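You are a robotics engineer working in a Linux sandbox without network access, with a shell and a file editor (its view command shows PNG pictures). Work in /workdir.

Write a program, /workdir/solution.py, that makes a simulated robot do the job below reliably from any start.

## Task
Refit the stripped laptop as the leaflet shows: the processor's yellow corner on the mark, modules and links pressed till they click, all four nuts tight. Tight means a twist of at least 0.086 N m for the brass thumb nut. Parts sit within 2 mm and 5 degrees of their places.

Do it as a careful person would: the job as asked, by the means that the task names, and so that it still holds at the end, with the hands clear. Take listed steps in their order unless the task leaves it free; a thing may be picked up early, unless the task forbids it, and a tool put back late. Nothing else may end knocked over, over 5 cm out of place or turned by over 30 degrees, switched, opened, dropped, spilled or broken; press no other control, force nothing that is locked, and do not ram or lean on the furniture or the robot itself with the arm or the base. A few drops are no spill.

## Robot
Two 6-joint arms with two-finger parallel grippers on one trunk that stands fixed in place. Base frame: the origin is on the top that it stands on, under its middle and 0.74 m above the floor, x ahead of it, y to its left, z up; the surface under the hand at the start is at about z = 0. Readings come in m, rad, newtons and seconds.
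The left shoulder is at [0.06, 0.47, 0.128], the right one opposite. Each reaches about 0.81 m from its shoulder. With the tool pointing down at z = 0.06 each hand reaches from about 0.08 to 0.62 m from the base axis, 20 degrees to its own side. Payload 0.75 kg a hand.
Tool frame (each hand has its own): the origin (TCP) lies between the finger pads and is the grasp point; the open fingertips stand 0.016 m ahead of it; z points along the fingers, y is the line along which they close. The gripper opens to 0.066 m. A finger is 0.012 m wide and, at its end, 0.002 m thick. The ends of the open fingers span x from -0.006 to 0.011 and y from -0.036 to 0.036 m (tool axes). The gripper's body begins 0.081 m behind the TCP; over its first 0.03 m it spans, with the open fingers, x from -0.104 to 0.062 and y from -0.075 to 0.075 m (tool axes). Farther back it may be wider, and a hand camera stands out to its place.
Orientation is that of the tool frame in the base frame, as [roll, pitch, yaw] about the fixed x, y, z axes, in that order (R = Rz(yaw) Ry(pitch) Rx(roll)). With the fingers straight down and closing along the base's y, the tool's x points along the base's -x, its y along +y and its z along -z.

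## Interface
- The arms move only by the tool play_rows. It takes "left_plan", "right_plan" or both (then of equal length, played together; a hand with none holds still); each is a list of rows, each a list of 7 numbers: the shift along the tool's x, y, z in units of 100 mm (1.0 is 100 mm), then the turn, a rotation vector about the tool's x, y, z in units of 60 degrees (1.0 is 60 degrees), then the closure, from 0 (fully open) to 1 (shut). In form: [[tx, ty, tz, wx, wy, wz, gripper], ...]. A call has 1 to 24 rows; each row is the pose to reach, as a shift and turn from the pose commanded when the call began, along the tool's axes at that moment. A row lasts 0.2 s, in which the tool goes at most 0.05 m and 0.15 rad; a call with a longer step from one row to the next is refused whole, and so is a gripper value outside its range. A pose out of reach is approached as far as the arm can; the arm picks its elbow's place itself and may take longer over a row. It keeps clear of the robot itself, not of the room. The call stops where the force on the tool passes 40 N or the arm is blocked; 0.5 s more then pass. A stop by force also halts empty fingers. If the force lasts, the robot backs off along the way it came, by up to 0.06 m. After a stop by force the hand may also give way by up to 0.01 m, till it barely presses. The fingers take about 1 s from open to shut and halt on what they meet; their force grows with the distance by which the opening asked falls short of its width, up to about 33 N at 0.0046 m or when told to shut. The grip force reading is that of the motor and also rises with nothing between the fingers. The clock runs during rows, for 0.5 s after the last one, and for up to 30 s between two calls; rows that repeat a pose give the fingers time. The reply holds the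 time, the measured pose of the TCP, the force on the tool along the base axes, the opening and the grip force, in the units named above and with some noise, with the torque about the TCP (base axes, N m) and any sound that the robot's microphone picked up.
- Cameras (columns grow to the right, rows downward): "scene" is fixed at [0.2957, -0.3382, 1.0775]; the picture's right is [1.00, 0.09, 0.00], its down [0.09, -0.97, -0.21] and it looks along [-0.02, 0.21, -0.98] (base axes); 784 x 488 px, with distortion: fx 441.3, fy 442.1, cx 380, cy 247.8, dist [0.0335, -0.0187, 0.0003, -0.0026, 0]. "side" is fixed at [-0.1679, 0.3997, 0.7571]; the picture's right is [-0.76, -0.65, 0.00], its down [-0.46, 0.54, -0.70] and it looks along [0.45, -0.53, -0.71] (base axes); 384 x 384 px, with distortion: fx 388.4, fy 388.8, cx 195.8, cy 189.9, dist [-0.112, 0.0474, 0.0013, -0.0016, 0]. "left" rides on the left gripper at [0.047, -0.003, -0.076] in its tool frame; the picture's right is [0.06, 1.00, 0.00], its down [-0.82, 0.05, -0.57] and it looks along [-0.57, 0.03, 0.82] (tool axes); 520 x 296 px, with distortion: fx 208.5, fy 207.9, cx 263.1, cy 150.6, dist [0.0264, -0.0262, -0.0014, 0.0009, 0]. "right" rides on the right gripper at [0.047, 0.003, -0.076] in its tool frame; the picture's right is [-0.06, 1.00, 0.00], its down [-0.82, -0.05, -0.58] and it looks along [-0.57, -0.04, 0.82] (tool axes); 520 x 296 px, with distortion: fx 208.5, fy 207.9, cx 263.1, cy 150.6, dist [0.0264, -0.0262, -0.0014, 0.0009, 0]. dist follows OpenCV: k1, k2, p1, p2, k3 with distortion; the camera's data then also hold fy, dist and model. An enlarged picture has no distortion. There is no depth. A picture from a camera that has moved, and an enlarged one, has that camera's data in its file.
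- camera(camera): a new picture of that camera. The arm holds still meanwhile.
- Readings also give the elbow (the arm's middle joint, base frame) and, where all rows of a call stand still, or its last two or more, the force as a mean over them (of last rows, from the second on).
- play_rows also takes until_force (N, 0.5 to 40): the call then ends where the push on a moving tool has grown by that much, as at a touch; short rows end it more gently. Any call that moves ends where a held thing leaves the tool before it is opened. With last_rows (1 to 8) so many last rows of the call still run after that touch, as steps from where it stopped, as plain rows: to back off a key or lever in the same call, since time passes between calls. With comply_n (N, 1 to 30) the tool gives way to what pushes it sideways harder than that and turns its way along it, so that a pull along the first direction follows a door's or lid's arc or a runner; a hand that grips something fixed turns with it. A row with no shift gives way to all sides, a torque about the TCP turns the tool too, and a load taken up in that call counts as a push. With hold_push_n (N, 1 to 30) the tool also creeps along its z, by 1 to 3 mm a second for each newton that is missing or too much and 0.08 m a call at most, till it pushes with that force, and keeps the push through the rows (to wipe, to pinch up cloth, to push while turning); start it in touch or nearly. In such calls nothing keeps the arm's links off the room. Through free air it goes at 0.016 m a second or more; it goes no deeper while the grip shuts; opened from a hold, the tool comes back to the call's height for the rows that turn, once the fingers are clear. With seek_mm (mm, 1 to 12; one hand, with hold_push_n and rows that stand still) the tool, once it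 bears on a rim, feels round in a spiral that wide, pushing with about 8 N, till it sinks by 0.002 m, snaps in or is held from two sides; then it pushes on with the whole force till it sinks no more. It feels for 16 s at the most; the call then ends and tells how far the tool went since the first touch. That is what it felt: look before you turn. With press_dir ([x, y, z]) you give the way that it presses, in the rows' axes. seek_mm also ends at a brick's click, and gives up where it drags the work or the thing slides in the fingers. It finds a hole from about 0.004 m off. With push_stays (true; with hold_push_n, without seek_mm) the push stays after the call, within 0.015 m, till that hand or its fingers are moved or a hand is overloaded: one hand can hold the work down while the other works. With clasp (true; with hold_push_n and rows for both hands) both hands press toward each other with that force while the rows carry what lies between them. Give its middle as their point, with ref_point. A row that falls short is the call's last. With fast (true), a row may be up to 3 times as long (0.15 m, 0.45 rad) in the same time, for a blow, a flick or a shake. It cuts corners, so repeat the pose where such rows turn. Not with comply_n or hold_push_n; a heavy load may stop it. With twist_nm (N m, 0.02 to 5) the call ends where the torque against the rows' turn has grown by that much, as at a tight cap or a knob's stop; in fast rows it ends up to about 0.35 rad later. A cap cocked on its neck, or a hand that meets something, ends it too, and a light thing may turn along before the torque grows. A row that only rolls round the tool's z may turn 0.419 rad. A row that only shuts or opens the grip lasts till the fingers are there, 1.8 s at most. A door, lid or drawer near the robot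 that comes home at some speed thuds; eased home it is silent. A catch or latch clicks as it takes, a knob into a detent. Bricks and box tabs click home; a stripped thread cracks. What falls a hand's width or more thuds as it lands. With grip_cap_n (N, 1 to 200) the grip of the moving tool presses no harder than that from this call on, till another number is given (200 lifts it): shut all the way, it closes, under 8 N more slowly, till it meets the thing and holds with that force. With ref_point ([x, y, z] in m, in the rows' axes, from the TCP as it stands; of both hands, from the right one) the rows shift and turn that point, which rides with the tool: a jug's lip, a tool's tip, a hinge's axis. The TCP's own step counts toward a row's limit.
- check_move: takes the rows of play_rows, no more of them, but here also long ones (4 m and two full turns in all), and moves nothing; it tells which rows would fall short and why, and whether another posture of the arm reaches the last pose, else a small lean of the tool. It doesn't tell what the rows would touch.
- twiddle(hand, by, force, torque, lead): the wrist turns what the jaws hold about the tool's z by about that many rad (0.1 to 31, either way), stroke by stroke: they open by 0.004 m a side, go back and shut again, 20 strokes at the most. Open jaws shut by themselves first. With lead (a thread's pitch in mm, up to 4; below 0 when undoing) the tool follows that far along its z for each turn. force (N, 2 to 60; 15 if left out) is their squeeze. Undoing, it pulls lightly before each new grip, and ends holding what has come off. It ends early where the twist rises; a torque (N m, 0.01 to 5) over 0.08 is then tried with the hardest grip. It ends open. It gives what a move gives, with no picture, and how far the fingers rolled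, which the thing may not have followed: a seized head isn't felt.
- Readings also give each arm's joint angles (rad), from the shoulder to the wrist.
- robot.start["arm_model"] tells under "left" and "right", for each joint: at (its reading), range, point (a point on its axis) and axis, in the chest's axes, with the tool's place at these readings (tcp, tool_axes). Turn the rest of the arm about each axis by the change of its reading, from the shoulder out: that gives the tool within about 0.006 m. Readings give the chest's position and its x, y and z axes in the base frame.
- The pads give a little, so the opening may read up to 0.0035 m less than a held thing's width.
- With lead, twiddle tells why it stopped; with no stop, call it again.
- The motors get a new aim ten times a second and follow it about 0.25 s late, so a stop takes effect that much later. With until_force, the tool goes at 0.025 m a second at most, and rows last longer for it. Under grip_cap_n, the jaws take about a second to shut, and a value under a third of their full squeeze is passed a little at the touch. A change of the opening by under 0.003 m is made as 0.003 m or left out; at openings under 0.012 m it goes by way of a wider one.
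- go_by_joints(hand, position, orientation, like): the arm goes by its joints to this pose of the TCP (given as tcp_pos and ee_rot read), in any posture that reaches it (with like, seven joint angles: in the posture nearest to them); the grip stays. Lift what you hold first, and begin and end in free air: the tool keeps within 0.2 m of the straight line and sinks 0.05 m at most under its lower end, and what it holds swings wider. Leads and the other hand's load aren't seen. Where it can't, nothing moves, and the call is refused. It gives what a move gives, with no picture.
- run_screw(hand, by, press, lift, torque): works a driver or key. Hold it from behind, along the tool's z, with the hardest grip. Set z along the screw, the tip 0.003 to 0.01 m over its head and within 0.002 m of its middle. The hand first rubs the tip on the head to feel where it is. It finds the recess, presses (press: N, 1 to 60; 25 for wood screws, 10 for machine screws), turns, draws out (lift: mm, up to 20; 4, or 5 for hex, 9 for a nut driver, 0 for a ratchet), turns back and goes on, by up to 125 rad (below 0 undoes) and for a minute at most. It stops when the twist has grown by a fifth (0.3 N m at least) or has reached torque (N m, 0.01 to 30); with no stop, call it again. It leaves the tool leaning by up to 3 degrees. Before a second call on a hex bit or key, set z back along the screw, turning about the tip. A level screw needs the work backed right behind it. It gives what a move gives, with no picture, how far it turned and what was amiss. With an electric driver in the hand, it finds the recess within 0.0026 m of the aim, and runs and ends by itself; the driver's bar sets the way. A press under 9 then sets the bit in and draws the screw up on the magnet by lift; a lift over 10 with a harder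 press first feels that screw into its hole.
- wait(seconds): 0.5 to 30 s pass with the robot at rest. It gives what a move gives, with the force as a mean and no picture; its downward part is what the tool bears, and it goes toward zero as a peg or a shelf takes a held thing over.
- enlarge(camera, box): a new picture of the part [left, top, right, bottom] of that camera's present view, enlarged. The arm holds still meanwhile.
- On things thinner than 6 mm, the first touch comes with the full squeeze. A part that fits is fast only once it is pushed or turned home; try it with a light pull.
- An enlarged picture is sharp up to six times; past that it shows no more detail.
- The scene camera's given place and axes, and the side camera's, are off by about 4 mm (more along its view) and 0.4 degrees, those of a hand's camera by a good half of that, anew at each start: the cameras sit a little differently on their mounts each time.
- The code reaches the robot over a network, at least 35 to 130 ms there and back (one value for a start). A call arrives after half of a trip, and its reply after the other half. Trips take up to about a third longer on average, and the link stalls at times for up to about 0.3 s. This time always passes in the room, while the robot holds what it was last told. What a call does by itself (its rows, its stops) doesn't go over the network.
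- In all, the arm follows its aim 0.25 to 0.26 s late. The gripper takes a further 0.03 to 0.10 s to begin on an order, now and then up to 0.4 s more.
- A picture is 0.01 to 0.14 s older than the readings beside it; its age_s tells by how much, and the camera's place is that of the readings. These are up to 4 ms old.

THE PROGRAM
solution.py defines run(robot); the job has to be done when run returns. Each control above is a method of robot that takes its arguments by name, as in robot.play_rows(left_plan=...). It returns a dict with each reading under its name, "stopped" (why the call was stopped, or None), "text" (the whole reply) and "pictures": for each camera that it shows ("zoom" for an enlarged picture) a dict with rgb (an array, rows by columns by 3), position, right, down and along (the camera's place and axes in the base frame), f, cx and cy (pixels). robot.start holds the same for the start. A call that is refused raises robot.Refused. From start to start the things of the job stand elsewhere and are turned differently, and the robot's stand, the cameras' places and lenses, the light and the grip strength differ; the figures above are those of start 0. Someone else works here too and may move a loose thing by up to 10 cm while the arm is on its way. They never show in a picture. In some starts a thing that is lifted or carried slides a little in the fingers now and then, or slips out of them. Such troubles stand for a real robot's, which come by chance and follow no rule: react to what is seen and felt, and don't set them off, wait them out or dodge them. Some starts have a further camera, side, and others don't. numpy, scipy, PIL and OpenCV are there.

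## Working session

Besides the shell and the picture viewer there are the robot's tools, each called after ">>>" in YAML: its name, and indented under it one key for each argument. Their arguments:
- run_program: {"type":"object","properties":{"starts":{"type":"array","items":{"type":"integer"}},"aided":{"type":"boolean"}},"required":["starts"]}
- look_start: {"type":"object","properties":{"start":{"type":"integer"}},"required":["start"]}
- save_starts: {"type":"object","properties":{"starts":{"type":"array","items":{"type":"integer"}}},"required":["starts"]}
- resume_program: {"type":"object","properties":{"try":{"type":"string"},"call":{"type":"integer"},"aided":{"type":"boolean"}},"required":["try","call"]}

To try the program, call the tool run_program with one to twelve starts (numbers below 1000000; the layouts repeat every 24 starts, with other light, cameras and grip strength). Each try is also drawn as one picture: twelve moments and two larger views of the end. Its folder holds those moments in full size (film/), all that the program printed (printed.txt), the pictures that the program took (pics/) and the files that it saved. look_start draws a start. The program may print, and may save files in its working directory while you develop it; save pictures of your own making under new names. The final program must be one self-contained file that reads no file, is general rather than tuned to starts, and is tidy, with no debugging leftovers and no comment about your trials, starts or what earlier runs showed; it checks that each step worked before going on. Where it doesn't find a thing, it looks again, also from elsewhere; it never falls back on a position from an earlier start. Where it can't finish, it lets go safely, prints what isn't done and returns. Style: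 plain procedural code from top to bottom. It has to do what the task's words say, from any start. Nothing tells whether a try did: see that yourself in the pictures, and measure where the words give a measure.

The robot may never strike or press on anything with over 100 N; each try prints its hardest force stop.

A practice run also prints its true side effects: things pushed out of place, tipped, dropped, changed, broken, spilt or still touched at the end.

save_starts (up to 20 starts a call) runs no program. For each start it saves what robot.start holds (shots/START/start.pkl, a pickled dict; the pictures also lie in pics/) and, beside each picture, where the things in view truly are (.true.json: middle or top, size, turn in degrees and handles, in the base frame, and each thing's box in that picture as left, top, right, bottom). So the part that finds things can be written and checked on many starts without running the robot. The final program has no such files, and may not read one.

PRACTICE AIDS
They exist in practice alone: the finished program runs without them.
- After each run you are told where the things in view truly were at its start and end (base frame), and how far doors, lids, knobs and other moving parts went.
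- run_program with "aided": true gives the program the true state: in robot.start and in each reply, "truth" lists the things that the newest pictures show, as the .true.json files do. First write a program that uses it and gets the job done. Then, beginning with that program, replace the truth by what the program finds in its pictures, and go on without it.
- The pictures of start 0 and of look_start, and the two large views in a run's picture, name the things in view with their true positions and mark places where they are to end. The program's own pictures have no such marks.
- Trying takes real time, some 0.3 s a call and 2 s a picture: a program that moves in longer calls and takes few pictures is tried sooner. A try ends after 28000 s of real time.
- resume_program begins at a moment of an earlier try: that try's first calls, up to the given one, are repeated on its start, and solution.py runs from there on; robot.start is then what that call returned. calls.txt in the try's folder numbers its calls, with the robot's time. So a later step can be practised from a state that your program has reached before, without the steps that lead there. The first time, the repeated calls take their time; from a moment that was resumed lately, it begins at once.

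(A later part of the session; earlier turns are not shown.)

```bash
cd /workdir && cat src/c_arm.py && cat src/d_seeing.py
```

```text
# ------------------------------------------------------------------ the arms

HANDS = ("left", "right")
UPPER_ARM, FOREARM, HAND, WIDEST = (0.0595, 0, 0.3), 0.3, 0.1998, 0.066
DOWN, TIP = pose(turn=np.diag([-1.0, 1.0, -1.0])), pose([0, 0, 0.016])
STIFFNESS = np.array([43, 265, 227, 10, 37, 10.0])
# What may be amiss in an arm's readings: its six joints' zeros, its camera's mount and its stand.
ARM_DOUBT = np.r_[0.012, 0.02, 0.02, [0.05] * 3, [3 * MM] * 3, [0.005] * 3, [6 * MM] * 2, 2 * MM, 0.002, 0.002, 0.008]
ARM_DRIFT = np.r_[0.0004, 0.0004, 0.0004, [0.001] * 3, [0] * 6, [0.1 * MM] * 3, 0, 0, 0]


def about(axis, angle):
    return pose(turn=np.eye(3)[axis] * angle)


def raised(place, height):
    return pose([0, 0, height]) @ place


def tool_at(arm, q):
    elbow = pose(arm["shoulder"]) @ about(2, q[0]) @ about(1, q[1]) @ pose(UPPER_ARM) @ about(1, q[2])
    return elbow @ pose([0, 0, FOREARM], [0, 0, q[3]]) @ about(1, q[4]) @ pose([0, 0, HAND], [0, 0, q[5]])


def joints_at(arm, tool):
    """The joint angles, elbow up, for a pose of the tool; the arm is stretched toward a pose out of reach."""
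    wrist = tool[:3, 3] - HAND * tool[:3, 2] - arm["shoulder"]
    upper, kink = norm(UPPER_ARM), np.arctan2(UPPER_ARM[0], UPPER_ARM[2])
    bend = np.arccos(np.clip((wrist @ wrist - upper ** 2 - FOREARM ** 2) / (2 * upper * FOREARM), -1, 1))
    waist = np.arctan2(wrist[1], wrist[0])
    lift = np.arctan2(norm(wrist[:2]), wrist[2]) - np.arctan2(FOREARM * np.sin(bend), upper + FOREARM * np.cos(bend))
    rest = (about(2, waist) @ about(1, lift + bend))[:3, :3].T @ tool[:3, :3]
    return np.array([waist, lift - kink, bend + kink, np.arctan2(rest[1, 2], rest[0, 2]),
                     np.arccos(np.clip(rest[2, 2], -1, 1)), np.arctan2(rest[2, 1], -rest[2, 0])])


def true_tool(arm, q=None, errors=None):
    """Where the tool truly is at these readings of the joints."""
    errors = arm["errors"] if errors is None else errors
    return pose(errors[12:15], errors[15:]) @ tool_at(arm, (arm["q"] if q is None else q) + errors[:6])


def mount(arm, errors):
    return pose(errors[6:9], errors[9:12]) @ arm["eye"]


def readings_for(arm, tool):
    """The readings of the joints at which the tool truly has this pose."""
    errors = arm["errors"]
    return joints_at(arm, inverse(pose(errors[12:15], errors[15:])) @ tool) - errors[:6]


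def read_tool(reply, hand):
    return pose(reply[hand + "_tcp_pos"], Rotation.from_euler("xyz", reply[hand + "_ee_rot"]).as_matrix())


def new_arm(start, hand):
    arm = {"hand": hand, "side": 1 if hand == "left" else -1, "closure": 0.0, "held": None, "busy": True,
           "lead": np.zeros(6),
           "shoulder": np.add(start["chest position"], start["arm_model"][hand]["point"][1]),
           "eye": inverse(read_tool(start, hand)) @ as_view(start["pictures"][hand])["pose"],
           "lens": as_view(start["pictures"][hand]), "errors": np.zeros(18), "doubt": np.diag(ARM_DOUBT ** 2)}
    take_readings(arm, start)
    return arm


def take_readings(arm, reply):
    hand = arm["hand"]
    arm["q"] = joints_at(arm, read_tool(reply, hand))
    arm["opening"] = reply[hand + "_opening"]
    arm["force"] = np.array(reply.get(hand + "_mean force", reply[hand + "_force"]))


def friction_leads(arm, q):
    """By how much each joint's command leads the joint while it turns backward, and forward."""
    reach = norm(tool_at(arm, q)[:2, 3] - arm["shoulder"][:2])
    return 0.001 * np.array([-1, -3 - 38 * reach, -6, -1, -6, -3]), 0.001 * np.array([1, 2, 6, 1, 0, 3])


def levers(arm):
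    """How the fingertips shift and turn, in the base's axes, with each joint."""
    tool = true_tool(arm)
    steps = [gap(tool @ TIP, true_tool(arm, arm["q"] + step) @ TIP) for step in 1e-4 * np.eye(6)]
    return np.kron(np.eye(2), tool[:3, :3]) @ np.transpose(steps) / 1e-4


def row_between(start, goal, closure):
    return [*(gap(start, goal) / np.repeat([0.1, np.pi / 3], 3)).tolist(), closure]


def play(cell, arm, aims, **options):
    """Play rows through the given commands (joint angles). Returns why they were stopped, or None."""
    for first in range(0, len(aims), 24):
        before, chunk = arm["q"], aims[first:first + 24]
        commanded = tool_at(arm, before + arm["lead"])
        rows = [row_between(commanded, tool_at(arm, aim), arm["closure"]) for aim in chunk]
        reply = cell["robot"].play_rows(**{arm["hand"] + "_plan": rows}, **options)
        take_readings(arm, reply)
        cell["heard"] += [str(value) for key, value in reply.items() if "sound" in key or "heard" in key]
        short = [key for key in reply if "out of reach" in key]
        arm["lead"] = np.zeros(6) if reply["stopped"] or short else chunk[-1] - arm["q"]
        if reply["stopped"] or short:
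            return reply["stopped"] or short[0]
    return None


def way_between(arm, start, goal):
    """Joint angles along a way on which the tool swings round the shoulder at an even radius and height."""
    ends = [tool_at(arm, q) for q in (start, goal)]
    first, last = [(end[0, 3] - arm["shoulder"][0]) + 1j * (end[1, 3] - arm["shoulder"][1]) for end in ends]
    count = int(max(norm(ends[1][:3, 3] - ends[0][:3, 3]) / 0.006, np.abs(goal - start).max() / 0.025)) + 1
    way = []
    for share in np.arange(1, count) / count:
        tool = tool_at(arm, start + share * (goal - start))
        spot = (abs(first) + share * (abs(last) - abs(first))) * np.exp(1j * (np.angle(first) + share * np.angle(last / first)))
        tool[:3, 3] = [*(arm["shoulder"][:2] + [spot.real, spot.imag]), (1 - share) * ends[0][2, 3] + share * ends[1][2, 3]]
        way.append(joints_at(arm, tool))
    return way + [goal]


def move(cell, arm, *tools, pace=0.045):
    """Move the tool through true poses, at most pace a row, with each joint's command ahead of it by its friction."""
    way = [arm["q"]]
    for tool in tools:
        way += way_between(arm, way[-1], readings_for(arm, tool))
    lead, anchor, aims, pending = arm["lead"], arm["q"], [], None
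    last = tool_at(arm, anchor + lead)
    for q in way[1:]:
        backward, forward = friction_leads(arm, q)
        moved = np.abs(q - anchor) > 0.004
        lead, anchor = np.where(moved, np.where(q > anchor, forward, backward), lead), np.where(moved, q, anchor)
        step = gap(last, tool_at(arm, q + lead))
        if pending is not None and (norm(step[:3]) > pace or norm(step[3:]) > 0.14):
            aims.append(pending)
            last = tool_at(arm, pending)
        pending = q + lead
    return play(cell, arm, aims + [pending])


def steer(cell, arm, target, steps, aside, upright):
    """Come down to target in steps, learning how far the commands must lead, till the fingertips are near enough."""
    start, goal = arm["q"], readings_for(arm, target)
    arm["bias"], hops = arm["lead"], []
    for share in np.minimum(np.arange(1, steps + 9) / steps, 1):
        if play(cell, arm, hops + [start + share * (goal - start) + arm["bias"]]):
            return False
        off = (true_tool(arm) @ TIP - target @ TIP)[:3, 3]
        if share == 1 and norm(off[:2]) < aside and abs(off[2]) < upright:
            return True
        arm["bias"] = arm["bias"] + 0.45 * (arm["lead"] - arm["bias"])
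        hop = goal + arm["bias"] + np.eye(6)[1] * (friction_leads(arm, goal)[0][1] - 0.02)
        hops = [hop, hop] if off[2] < -upright else []
    return norm(off[:2]) < 2 * aside and abs(off[2]) < 2 * upright


def lower(cell, arm, target):
    """Go on from where steer has led to target, slowly."""
    start, goal = arm["q"] + arm["lead"] - arm["bias"], readings_for(arm, target)
    count = int(norm((target - true_tool(arm))[:3, 3]) / 0.003) + 1
    return play(cell, arm, [start + (goal - start) * k / count + arm["bias"] for k in range(1, count + 1)])


def push(cell, arm, force, start=0.0):
    """Raise the push straight down from start to force newtons, on something that the hand already touches."""
    yielding = -levers(arm)[2] / STIFFNESS
    steps = np.linspace(0, force - start, int(abs(force - start) / 4) + 2)[1:]
    return play(cell, arm, [arm["q"] + arm["lead"] + step * yielding for step in steps])


def set_opening(cell, arm, opening):
    arm["closure"] = float(np.clip((WIDEST - opening) / WIDEST, 0, 1))
    return play(cell, arm, [arm["q"] + arm["lead"]] * 3)


# ------------------------------------------------------------------ looking

SURE, LIKELY = 0.6, 0.35


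def enlarged(cell, camera, lens, points=None):
    """A new picture without distortion: the camera's whole view, or the part of it that holds these points."""
    size = np.array(lens["rgb"].shape[1::-1])
    spots = np.array([[0, 0], size]) if points is None else np.clip(project(lens, points), 0, size)
    half = size / 2 * np.clip((np.ptp(spots, axis=0) / size).max(), 1 / 6, 1)
    middle = np.clip((spots.min(axis=0) + spots.max(axis=0)) / 2, half, size - half)
    frame = np.r_[middle - half, middle + half].round().astype(int).tolist()
    return as_view(cell["robot"].enlarge(camera=camera, box=frame)["pictures"]["zoom"])


def camera_at(arm, q, errors):
    return true_tool(arm, q, errors) @ mount(arm, errors)


def look(cell, arm, points=None):
    """A picture of the hand's camera, with its true pose and with what the fingers hide."""
    view = enlarged(cell, arm["hand"], dict(arm["lens"], pose=camera_at(arm, arm["q"], arm["errors"])), points)
    view["q"] = joints_at(arm, view["pose"] @ inverse(arm["eye"]))
    view["pose"] = camera_at(arm, view["q"], arm["errors"])
    view["blind"] = [carry(inverse(mount(arm, arm["errors"])), (bulk + [0, arm["opening"] / 2, 0]) * [1, side, 1])
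                     for bulk in FINGER_BULK for side in (-1, 1)]
    return view


def corners(model, place, margin=0.0):
    low, high = model["low"] - margin, model["high"] + margin
    return carry(place, [(x, y, z) for x in (low[0], high[0]) for y in (low[1], high[1]) for z in (low[2], high[2])])


def cropped(view, points):
    size = np.array(view["rgb"].shape[1::-1])
    spots = project(view, points)
    first = np.clip(spots.min(axis=0), 0, size - 24).astype(int)
    last = np.clip(spots.max(axis=0), first + 24, size).astype(int)
    return dict(view, rgb=view["rgb"][first[1]:last[1], first[0]:last[0]], centre=view["centre"] - first)


def learn(arm, view, model, place=None, covers=()):
    """Fit a model whose place is known (the tool's, if none is given), and lay what differs to the arm's errors."""
    def seen(errors):
        return inverse(camera_at(arm, view["q"], errors)) @ (true_tool(arm, view["q"], errors) if place is None else place)

    arm["doubt"] = arm["doubt"] + np.diag(ARM_DRIFT ** 2)
    expected = seen(arm["errors"])
    slope = np.transpose([gap(expected, seen(arm["errors"] + step)) for step in 1e-5 * np.eye(18)]) / 1e-5
    doubt = slope @ arm["doubt"] @ slope.T + np.diag([0.1 * MM] * 3 + [0.0005] * 3) ** 2
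    spread = np.sqrt(doubt[0, 0] + doubt[1, 1])
    view["pose"] = camera_at(arm, view["q"], arm["errors"])
    prior, best = view["pose"] @ expected, (None, 0.0, None)
    shifts = sorted(((u, v, 0) for u in range(-2, 3) for v in range(-2, 3)), key=norm)
    for shift in 0.014 * np.array(shifts[:21 if spread > 0.006 else 1]):
        found = fit([view], model, prior @ pose(shift), doubt, np.clip(4 * spread, 0.002, 0.016), covers, prior)
        best = max(best, found, key=lambda result: result[1])
        if best[1] > 0.6:
            break
    if best[1] < 0.35:
        return False
    gain, knowledge = arm["doubt"] @ slope.T, 0.2 * best[2]
    arm["errors"] = arm["errors"] + gain @ np.linalg.solve(doubt, gap(prior, best[0]))
    arm["doubt"] = arm["doubt"] - gain @ knowledge @ np.linalg.solve(np.eye(6) + doubt @ knowledge, gain.T)
    view["pose"] = camera_at(arm, view["q"], arm["errors"])
    return True


def discord(view, model, place, covers):
    """How unlike the model's colours are those that the view shows on its upper faces."""
    faces = paint(view, model, place)
    faces[hidden_pixels(view, covers)] = -1
    kernel = np.ones((3, 3), np.uint8)
    faces[cv2.erode(faces, kernel) != cv2.dilate(faces, kernel)] = -1
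    offs, weights = [], []
    for face, area in zip(*np.unique(faces[(faces >= 0) & (faces % 2 == 0)], return_counts=True)):
        off = tints(np.median(view["rgb"][faces == face], axis=0)) - tints(model["colours"][face])
        offs.append(off * [0.6, 0.6, 0.2] if model["shiny"][face] else off)
        weights.append(area ** 0.25)
    if not offs:
        return 1.0
    offs = np.array(offs)
    offs[:, 2] -= np.clip(np.average(offs[:, 2], weights=weights), -0.2, 0.2)
    return float(np.average(np.minimum(np.linalg.norm(offs, axis=1), 1), weights=weights))


def match(views, model, guess, doubt, search, covers=(), prior=None):
    """The fitted pose, and a score that is near 1 where edges and colours suit."""
    views = [cropped(view, corners(model, guess, 1.5 * search + 5 * MM)) for view in views]
    place, share, _ = fit(views, model, guess, doubt, search, covers, prior)
    return place, share - 0.7 * discord(views[-1], model, place, covers)


def by_score(found):
    return found[1]


def recognise(views, kind, guess, search, covers=()):
    """The likeliest pose near guess of a thing that may lie aslant, or turned so that it looks much the same."""
    model, doubt = kind["model"], [search, search, 0.006, 0.15, 0.15, 0.15]
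    middle = (model["low"] + model["high"]) / 2
    best = match(views, model, guess, doubt, search, covers)
    if best[1] < SURE:
        tilted = [guess @ pose(middle, [a, b, 0]) @ pose(-middle) for a, b in [(0.22, 0), (-0.22, 0), (0, 0.22), (0, -0.22)]]
        best = max([best] + [match(views, model, each, doubt, search, covers) for each in tilted], key=by_score)
    turned = [best[0] @ pose(kind["pivot"], [0, 0, turn]) @ pose(-kind["pivot"]) for turn in kind["alike"]]
    return max([best] + [match(views, model, each, doubt, 0.003, covers) for each in turned], key=by_score)


def sightings(view, kind, around, reach, count):
    """Where within reach of a point the view seems to show things of this kind, with a score for each."""
    model, places = kind["model"], []
    turns = np.arange(0, 1 if kind["round"] else 360, 10) * DEG
    span = norm(model["high"] - model["low"])
    for rough, _ in likely_places(view, model, pose(around), reach, turns[::2], 2 * count + 4, 14 + 90 * span):
        nearby = cropped(view, corners(model, rough, 0.7 * span))
        places += likely_places(nearby, model, pose(rough[:3, 3]), 0.15 * span, turns, 1, 45)
    return [recognise([view], kind, place, 0.005) for place, _ in sorted(places, key=by_score)[::-1][:count]]


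def overview(cell):
    """The scene camera's picture of the work place, put together from enlarged pieces."""
    lens, times = cell["scene"], 3
    size = np.array(lens["rgb"].shape[1::-1])
    whole = dict(lens, f=lens["f"] * times, centre=(lens["centre"] + 0.5) * times - 0.5,
                 rgb=np.zeros((*size[::-1] * times, 3), np.float32))
    area = np.stack(np.meshgrid(np.linspace(-0.53, 0.53, 40), np.linspace(-0.3, 0.33, 30), [0.0]), axis=-1)
    spots = np.clip(project(lens, carry(cell["laptop"], area.reshape(-1, 3))), 0, size - 1)
    step = size / times - 12
    first = spots.min(axis=0)
    for piece in np.unique((spots - first) // step, axis=0):
        corner = np.clip(first + piece * step - 6, 0, size - size / times)
        frame = np.r_[corner, corner + size / times].astype(int).tolist()
        view = as_view(cell["robot"].enlarge(camera="scene", box=frame)["pictures"]["zoom"])
        scale = whole["f"] / view["f"]
        cv2.warpAffine(view["rgb"], np.c_[scale * np.eye(2), whole["centre"] - scale * view["centre"]],
                       tuple(size * times), whole["rgb"], cv2.INTER_LINEAR, cv2.BORDER_TRANSPARENT)
    return whole
```

```bash
cd /workdir && cat src/e_planning.py && cat dev/t21.py && cat dev/lib.py
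```

```text
# ------------------------------------------------------------------ choosing how to hold things and where to go

LEANS = np.radians([0, 10, -10, 20, -20, 28, -28, 35, -35])
SAFE_HEIGHT = 0.052


def relief(cell, without=None):
    """The height in mm of all that is known to lie about, on a millimetre grid round the laptop."""
    standing = [(cell["mat"], cell["laptop"]), (cell["bench"], cell["laptop"])] + cell["rests"]
    standing += [(thing["kind"]["model"], thing["pose"]) for thing in cell["loose"] if thing is not without]
    tops = []
    for model, place in standing:
        points = carry(inverse(cell["laptop"]) @ place, model["walls"][:, 0]) / MM
        tops += [points[first:last] for first, last in model["runs"]]
    heights = np.zeros((1500, 1500), np.uint8)
    for top in sorted(tops, key=lambda top: top[:, 2].max()):
        fill(heights, top[None, :, :2] + 750, round(top[:, 2].max()))
    return cv2.dilate(heights, np.ones((3, 3), np.uint8))


def clearance(cell, heights, points):
    """How far the points are above what lies under them."""
    points = carry(inverse(cell["laptop"]), points)
    column, row = np.clip(points[:, :2] / MM + 750.5, 0, 1499).astype(int).T
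    return points[:, 2] - heights[row, column] * MM


def both_fingers(tool, opening):
    right = FINGERTIP + [0, opening / 2, 0]
    return carry(tool, np.r_[right, right * [1, -1, 1]])


def room_behind(cell, points):
    """How far the points are from the leaflet, which leans back behind the mat, and from the wall beyond it."""
    u, v, z = carry(inverse(cell["laptop"]), points).T
    leaflet = np.maximum(0.87 * (0.218 + 0.57 * z - v), np.maximum(np.abs(u) - 0.255, z - 0.28))
    return np.minimum(leaflet, 0.41 - v).min()


def strain(cell, arm, tool):
    """How awkward a pose is for the arm: 0 at ease, and infinite where it cannot or must not go."""
    q, body = readings_for(arm, tool), carry(tool, GRIPPER_BODY)
    margins = np.array([(q[2] - 0.62) / 0.45, (3.0 - q[2]) / 0.2, (1.17 - q[1]) / 0.08,
                        (76 * DEG + arm["side"] * q[0]) / (7 * DEG), (2.3 - abs(q[3])) / 0.8,
                        (q[4] - 0.35) / 0.4, (2.15 - q[4]) / 0.12, (2.9 - abs(q[5])) / 0.5,
                        (norm(tool[:2, 3] - arm["shoulder"][:2]) - 0.115) / 0.09,
                        (np.linalg.norm(body[:, :2], axis=1).min() - 0.04) / 0.04,
                        (room_behind(cell, body) - 0.008) / 0.02])
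    return np.inf if margins.min() < 0 else float((np.maximum(1 - margins, 0) ** 2).sum())


def hold_for(kind, grip, flip, lean):
    """The tool's pose in the part's frame. A leaning finger has its lowest corner near the point of the grip."""
    u, v, tip, _, along_u, _ = grip
    slant = np.clip(lean / (20 * DEG), -1, 1)
    middle = 0.0 if kind["round"] and lean == 0 else 2.4 - 4.1 * slant
    tip += (5.1 - 4.1 * abs(slant)) * abs(np.sin(lean))
    facing = pose(np.array([u, v, tip]) * MM, [0, 0, flip + along_u * np.pi / 2])
    return facing @ DOWN @ about(1, lean) @ pose(np.array([-middle, 0, -16]) * MM)


def roomiest(cell, heights, tool, width, spares):
    """The widest of the openings that lets the fingertips in as low as any, and how far they are from touching."""
    openings = [min(width + spare * MM, WIDEST) for spare in spares]
    rooms = [min(clearance(cell, heights, both_fingers(tool, (each + width) / 2)).min(),
                 clearance(cell, heights, both_fingers(tool, each)).min(), 0.002) for each in openings]
    best = int(np.argmax(np.array(rooms) > max(rooms) - 0.3 * MM))
    return openings[best], rooms[best]


def cost_at(cell, arm, heights, place, hold, width):
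    """What speaks against having the part at place in this hold, with the opening that suits there."""
    tool = place @ hold
    cost = strain(cell, arm, tool) + strain(cell, arm, raised(tool, 0.03))
    if cost == np.inf or clearance(cell, heights, carry(tool, GRIPPER_BODY[:-1])).min() < 0.008:
        return np.inf, WIDEST, 0.0
    opening, room = roomiest(cell, heights, tool, width, (16, 11, 7))
    return cost + 40 * max(0.0, width + 0.011 - opening), opening, room


def ways_to_take(cell, thing, place, heights):
    """Every hold in which a hand can take the thing from this place, the easiest first."""
    kind, ways = thing["kind"], []
    flips = np.arange(0, 360, 15 if kind["round"] else 180) * DEG
    for arm in cell["arms"]:
        for rank, grip in enumerate(kind["grips"]):
            for lean in kind.get("leans", LEANS):
                for flip in flips:
                    hold, width = hold_for(kind, grip, flip, lean), grip[5] * MM
                    cost, opening, room = cost_at(cell, arm, heights, place, hold, width)
                    if cost < np.inf:
                        lift = np.clip(1.2 * MM - room, 0, (grip[3] - grip[2]) * MM)
                        cost += 0.3 * rank + 2 * lean ** 2 - 0.3 * lean + 150 * lift + 1000 * max(0.0, -room - lift)
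                        ways.append({"arm": arm, "hold": raised(hold, lift), "width": width, "opening": opening,
                                     "lean": lean, "cost": cost + 0.15 * np.abs(readings_for(arm, place @ hold) - arm["q"]).max()})
    return sorted(ways, key=lambda way: way["cost"])


def best_goal(cell, way, goals, heights):
    """Of the (pose, cost) goals, the one that is best reached in this hold: its whole cost and its pose."""
    best = np.inf, None
    for goal, extra in goals:
        if extra < best[0]:
            cost, _, room = cost_at(cell, way["arm"], heights, goal, way["hold"], way["width"])
            cost += extra + 1500 * max(0.0, -room - 1.5 * MM)
            best = (cost, goal) if cost < best[0] else best
    return best


def best_way(cell, thing, place, goals, heights, upright=False, checked=False):
    """The easiest way to bring the thing from place to one of the goals in one hold, or None."""
    best = {"cost": np.inf}
    ways = [way for way in ways_to_take(cell, thing, place, heights) if not upright or way["lean"] == 0]
    for way in ways[:40]:
        if way["cost"] < best["cost"]:
            cost, goal = best_goal(cell, way, goals, heights)
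            if way["cost"] + cost < best["cost"] and (not checked or can_reach(cell, way["arm"], place @ way["hold"])):
                best = dict(way, cost=way["cost"] + cost, goal=goal)
    return best if best["cost"] < np.inf else None


def can_reach(cell, arm, tool):
    """Ask the robot whether the arm gets to this pose without meeting its own body."""
    way = [tool_at(arm, arm["q"])]
    for stage in (raised(tool, 0.06), tool):
        q = way_between(arm, joints_at(arm, way[-1]), readings_for(arm, stage))
        way += [tool_at(arm, q[k]) for k in np.linspace(0, len(q) - 1, 6).astype(int)[1:]]
    rows = [row_between(tool_at(arm, arm["q"] + arm["lead"]), each, arm["closure"]) for each in way[1:]]
    answer = cell["robot"].check_move(**{arm["hand"] + "_plan": rows})
    return not any(f"{len(rows)}" in str(why).split("(")[0] for key, why in answer.items() if "fall short" in key)


def spun(kind, place):
    """The poses that are as good as place: for a round thing, any turn of it."""
    return [place @ about(2, turn) for turn in np.arange(0, 360, 20 if kind["round"] else 360) * DEG]


def landings(cell, thing, heights):
    """Places in the battery's bay, or on the battery once that is in, where the thing can be set down for a new hold."""
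    kind, places = thing["kind"], []
    for u in (0, -35, 35, -65, 65):
        for turn in np.arange(0, 1 if kind["round"] else 360, 45) * DEG:
            place = cell["laptop"] @ pose([u * MM, -70 * MM, 0], [0, 0, turn])
            under = -clearance(cell, heights, carry(place, kind["model"]["points"] * [1.15, 1.15, 0]))
            if np.ptp(under) < 0.5 * MM:
                places.append(raised(place, under.max()))
    return places


def plan(cell, thing, seat):
    """How to take the thing: straight to its seat where one hold serves for both, else to a landing on the way."""
    kind, heights = thing["kind"], relief(cell, thing)
    seats = [(each, 0.0) for each in spun(kind, seat)]
    direct = best_way(cell, thing, thing["pose"], seats, heights, kind["round"], True)
    if direct and direct["cost"] < 3.5:
        return dict(direct, final=True)
    stages = []
    for place in landings(cell, thing, heights):
        onward = best_way(cell, thing, place, seats, heights, kind["round"])
        if onward:
            stages += [(each, onward["cost"] + 2.5) for each in spun(kind, place)]
    relay = best_way(cell, thing, thing["pose"], sorted(stages, key=by_score), heights, False, True)
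    if direct and (not relay or direct["cost"] < relay["cost"]):
        return dict(direct, final=True)
    return relay and dict(relay, final=False)


def outline_of(arm, tool):
    """Points of the gripper and of what it holds."""
    held = [corners(arm["held"]["kind"]["model"], tool @ inverse(arm["hold"]))] if arm["held"] else []
    return np.vstack([carry(tool, GRIPPER_BODY), both_fingers(tool, arm["opening"])] + held)


def travel(cell, arm, tool):
    """Go to a pose over everything on the table, low, and clear of the leaflet. The other arm makes room."""
    for other in cell["arms"]:
        if other is not arm and other["busy"]:
            park(cell, other)
    arm["busy"] = True
    here = true_tool(arm)
    if norm(gap(here, tool)[:3]) < 0.045 and norm((tool - here)[:2, 3]) < 0.022 and norm(gap(here, tool)[3:]) < 0.3:
        return move(cell, arm, tool, pace=0.015)
    routes = []
    for radius in (1.0, 0.44, 0.36):
        stops = [raised(end, max(0.0, SAFE_HEIGHT - outline_of(arm, end)[:, 2].min())) for end in (here, tool)]
        for k, end in enumerate(stops[:]):
            out = np.r_[end[:2, 3] - arm["shoulder"][:2], 0]
            stops.insert(k + 1, pose(-out * max(0.0, 1 - radius / norm(out))) @ end)
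        joints = [readings_for(arm, stop) for stop in stops]
        passed = [outline_of(arm, true_tool(arm, q)) for a, b in zip(joints, joints[1:]) for q in way_between(arm, a, b)[::3]]
        extra = max(0.0, SAFE_HEIGHT - np.vstack(passed)[:, 2].min())
        routes.append(([raised(stop, extra) for stop in stops], min(room_behind(cell, np.vstack(passed)), 0.015)))
        if routes[-1][1] >= 0.015:
            break
    stops = max(routes, key=by_score)[0]
    return move(cell, arm, *stops) or move(cell, arm, tool, pace=0.015)


def park(cell, arm, ahead=0.17, outward=0.06):
    """Put the arm aside, out of the scene camera's and the other arm's way."""
    place = arm["shoulder"] + [ahead, arm["side"] * outward, 0.12]
    here = true_tool(arm)
    move(cell, arm, raised(here, max(0.0, 0.1 - here[2, 3])), pose(place, [0, 0, np.arctan2(arm["side"] * outward, ahead)]) @ DOWN)
    arm["busy"] = False
# offline planning over all layouts with the true places
from lib import *
import time
K=all_kinds();NAME={'blue marked speaker':'blue speaker','red marked speaker':'red speaker','blower fan':'fan','purple port board':'port board','copper heat sink':'heat sink','solid state drive':'drive','flat battery':'battery','brass thumb nut':'nut'}
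can_reach=lambda *a:True
ORDER=[('blue speaker',0),('red speaker',0),('fan',0),('fan',1),('port board',0),('processor',0),('heat sink',0),('nut',0),('nut',1),('radio card',0),('drive',0),('drive',1),('memory module',0),('memory module',1),('battery',0),('nut',2),('nut',3),('red link',0),('yellow link',0)]
def mkcell(st):
    start=pickle.load(open(f'/workdir/shots/{st}/start.pkl','rb'));truth={}
    for f in glob.glob(f'/workdir/shots/{st}/pics/*.true.json'):
        for t in json.load(open(f))['things']: truth[tuple(t['centre'])]=t
    sh={0:-.1,10:-.1,16:-.1,6:-.05,7:-.05,8:-.05,23:-.05,21:.05}.get(st,0)
    cell=dict(laptop=pose([.305,-.041+sh,0],[0,0,-np.pi/2]),mat=shape(mat_prisms(),50),bench=shape(laptop_prisms(),2),rests=[],loose=[],arms=[new_arm(start,h) for h in HANDS])
    for t in truth.values():
        n=NAME.get(t['name'],t['name']);m=K[n]['model'];T=pose(t['centre'],[0,0,t['yaw']*DEG])@pose(-(m['low']+m['high'])/2)
        if t['tilt']>45: continue
        T[2,3]=max(T[2,3],t['foot_top_z'][1]-m['high'][2]) 
        cell['loose'].append(dict(kind=K[n],name=n,pose=T))
    return cell
if __name__=='__main__':
  for st in map(int,sys.argv[1:]):
    cell=mkcell(st);t0=time.time();out=[];P=laptop_prisms()
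    for n,k in ORDER:
        u,v,z=K[n]['seats'][k];seat=cell['laptop']@pose(np.array([u,v,z])*MM)
        c=[t for t in cell['loose'] if t['name']==n]
        if c:
            th=min(c,key=lambda t:norm(t['pose'][:3,3]-seat[:3,3]));s=n.split()[0][:4]+n.split()[-1][0]+':'
            for leg in range(3):
                w=plan(cell,th,seat)
                if not w: s+='NONE';break
                s+=f"{w['arm']['hand'][0].upper()}{np.degrees(w['lean']):.0f}({w['cost']:.1f})";th['pose']=w['goal']
                if w['final']: break
            out.append(s);cell['loose']=[t for t in cell['loose'] if t is not th]
        if n=='nut': z=28.7
        P=P+[(o+[u,v],a+z,b+z,c) for o,a,b,c in K[n]['prisms']];cell['bench']=shape(P,2)
    print(st,f'{time.time()-t0:.0f}s',*out,flush=True)
import sys,glob,pickle,json
from PIL import Image
exec(''.join(open(f).read() for f in sorted(glob.glob('/workdir/src/[a-y]_*.py'))))
np.set_printoptions(precision=2,suppress=True,linewidth=200)
def load(f):
    f=f.replace('.pkl','').replace('.png','')
    d=pickle.load(open(f+'.pkl','rb'));p=dict(d['pic']);p['rgb']=np.array(Image.open(f+'.png').convert('RGB'));p['name']=f;p['read']=d.get('read');return p
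def overlay(view,model,T,covers=(),sc=1,im=None):
    if im is None: im=cv2.resize(view['rgb'].clip(0,255).astype('u1'),None,fx=sc,fy=sc,interpolation=cv2.INTER_CUBIC)
    m=edge_matches(view,model,T,covers,3)
    if m is None: return im
    off,w,_=edge_terms(m,T,0.8)
    for p,ww,w0 in zip(m['spot'],w,m['weight']):
        cv2.circle(im,tuple(int(x) for x in ((p+.5)*sc-.5)*16),12,(0,255,0) if ww>0.4*w0 else (255,0,255),-1,cv2.LINE_AA,4)
    return im
def sheet(ims,n,f='/tmp/a.png',size=None):
    if size: ims=[cv2.resize(i,None,fx=min(size[0]/i.shape[1],size[1]/i.shape[0]),fy=min(size[0]/i.shape[1],size[1]/i.shape[0]),interpolation=cv2.INTER_AREA) for i in ims]
    h=max(i.shape[0] for i in ims);w=max(i.shape[1] for i in ims);W=np.zeros((h*((len(ims)+n-1)//n),w*n,3),'u1')
    for k,i in enumerate(ims): W[k//n*h:k//n*h+i.shape[0],k%n*w:k%n*w+i.shape[1]]=i
    Image.fromarray(W).save(f)
```

```bash
cd /workdir/dev && sed -i 's/^can_reach=lambda \*a:True/import lib;lib.can_reach=lambda *a:True/' t21.py && (timeout 400 python -u t21.py 0 2 4 7 9 > /tmp/p1.txt 2>&1 & timeout 400 python -u t21.py 14 21 16 12 3 > /tmp/p2.txt 2>&1; wait; cat /tmp/p1.txt /tmp/p2.txt)
```

```text
0 15s blues:L0(0.8) reds:R10(0.1) fanf:L-20(0.7) fanf:R10(0.2) portb:R0(0.1) procp:R0(0.1) heats:R10(0.2) nutn:L35(3.3)R0(0.1) radic:R-35(2.8) drivd:R20(0.2) drivd:R20(0.3) memom:L28(0.7) memom:L35(2.1) battb:L-28(1.4) redl:R10(3.0)R10(0.1) yelll:R10(1.3)
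2 3s blues:L0(0.1) reds:R10(0.2) fanf:L10(0.2) fanf:R10(0.2) portb:R0(0.2) procp:R0(0.2) heats:R20(0.3) radic:L35(1.0) drivd:R28(0.5) drivd:R28(0.6) memom:L20(0.3) memom:L28(0.8) battb:L-10(0.4) redl:R10(0.6) yelll:R10(0.1)
4 14s blues:L0(0.2) reds:R35(3.9)R0(0.1) fanf:L10(0.2) fanf:R10(0.2) portb:R0(0.2) procp:R0(0.2) heats:R20(0.3) nutn:L10(2.7)R0(0.1) radic:L35(1.0) drivd:R28(0.5) drivd:R28(0.6) memom:L20(0.3) memom:L28(0.8) battb:L0(1.3) redl:R0(0.2) yelll:R10(0.2)
7 12s blues:L0(0.1) reds:R35(3.5)R0(0.1) fanf:L0(0.3) fanf:R0(1.0) portb:R0(0.2) procp:R10(0.2) heats:R10(0.2) nutn:L28(3.1)R0(0.1) radic:L10(2.9)R10(0.2) drivd:R20(0.3) drivd:R20(0.5) memom:L20(0.5) memom:L28(1.0) battb:L-20(0.8) redl:R10(0.2) yelll:R0(0.1)
9 3s blues:L10(0.4) reds:R20(2.1) fanf:L10(0.2) fanf:R10(0.3) portb:R0(0.3) procp:R0(0.2) heats:R20(0.3) radic:L35(1.0) drivd:R28(0.6) drivd:R28(0.6) memom:L-10(0.3) memom:L28(0.8) battb:L-10(0.2) redl:R0(1.1) yelll:R10(0.2)
14 10s blues:L0(0.2) reds:R0(0.1) fanf:L10(0.2) fanf:R0(0.2) portb:R10(0.2) procp:R0(0.1) heats:R20(0.5) nutn:L20(2.9)R0(0.2) radic:L35(1.0) drivd:R28(0.6) drivd:R-20(0.6) memom:L20(0.3) memom:L28(0.8) battb:L-10(0.4) redl:R10(0.3) yelll:R10(0.1)
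21 15s blues:L35(5.0)L10(0.2) reds:R20(1.5) fanf:L10(0.2) fanf:R10(0.2) portb:R10(0.3) procp:R-10(0.5) heats:R28(0.5) nutn:L10(2.8)R0(0.1) radic:L35(0.9) drivd:R35(0.8) drivd:R35(0.8) memom:L20(0.3) memom:L20(0.6) battb:L0(0.3) redl:R0(0.2) yelll:R10(0.3)
16 8s blues:L35(1.6) reds:R10(0.2) fanf:L-20(0.7) fanf:R10(0.2) portb:R0(0.2) procp:R10(0.1) heats:R10(0.2) nutn:L28(3.0)R0(0.1) radic:R-35(2.8) drivd:R20(0.3) drivd:R20(0.3) memom:L28(0.6) memom:L35(2.1) battb:L-28(1.2) redl:R0(0.2) yelll:R10(0.2)
12 8s blues:L35(2.0) reds:R35(2.0) fanf:L10(0.2) fanf:R10(0.3) portb:R0(0.3) procp:R0(0.2) heats:R20(0.3) nutn:L10(2.8)R0(0.1) radic:L35(1.0) drivd:R28(0.5) drivd:R28(0.6) memom:L20(0.3) memom:L28(0.8) battb:L-10(0.4) redl:R10(0.3) yelll:R0(0.2)
3 8s blues:L10(0.2) reds:R10(0.2) fanf:L0(0.2) fanf:R10(0.4) portb:R0(0.1) procp:R0(0.1) heats:R-20(0.5) nutn:L20(3.0)R0(0.2) radic:L35(1.0) drivd:R-20(0.8) drivd:R-20(0.6) memom:L20(0.3) memom:L28(0.8) battb:L-10(0.4) redl:R-20(0.7) yelll:R10(0.1)
```

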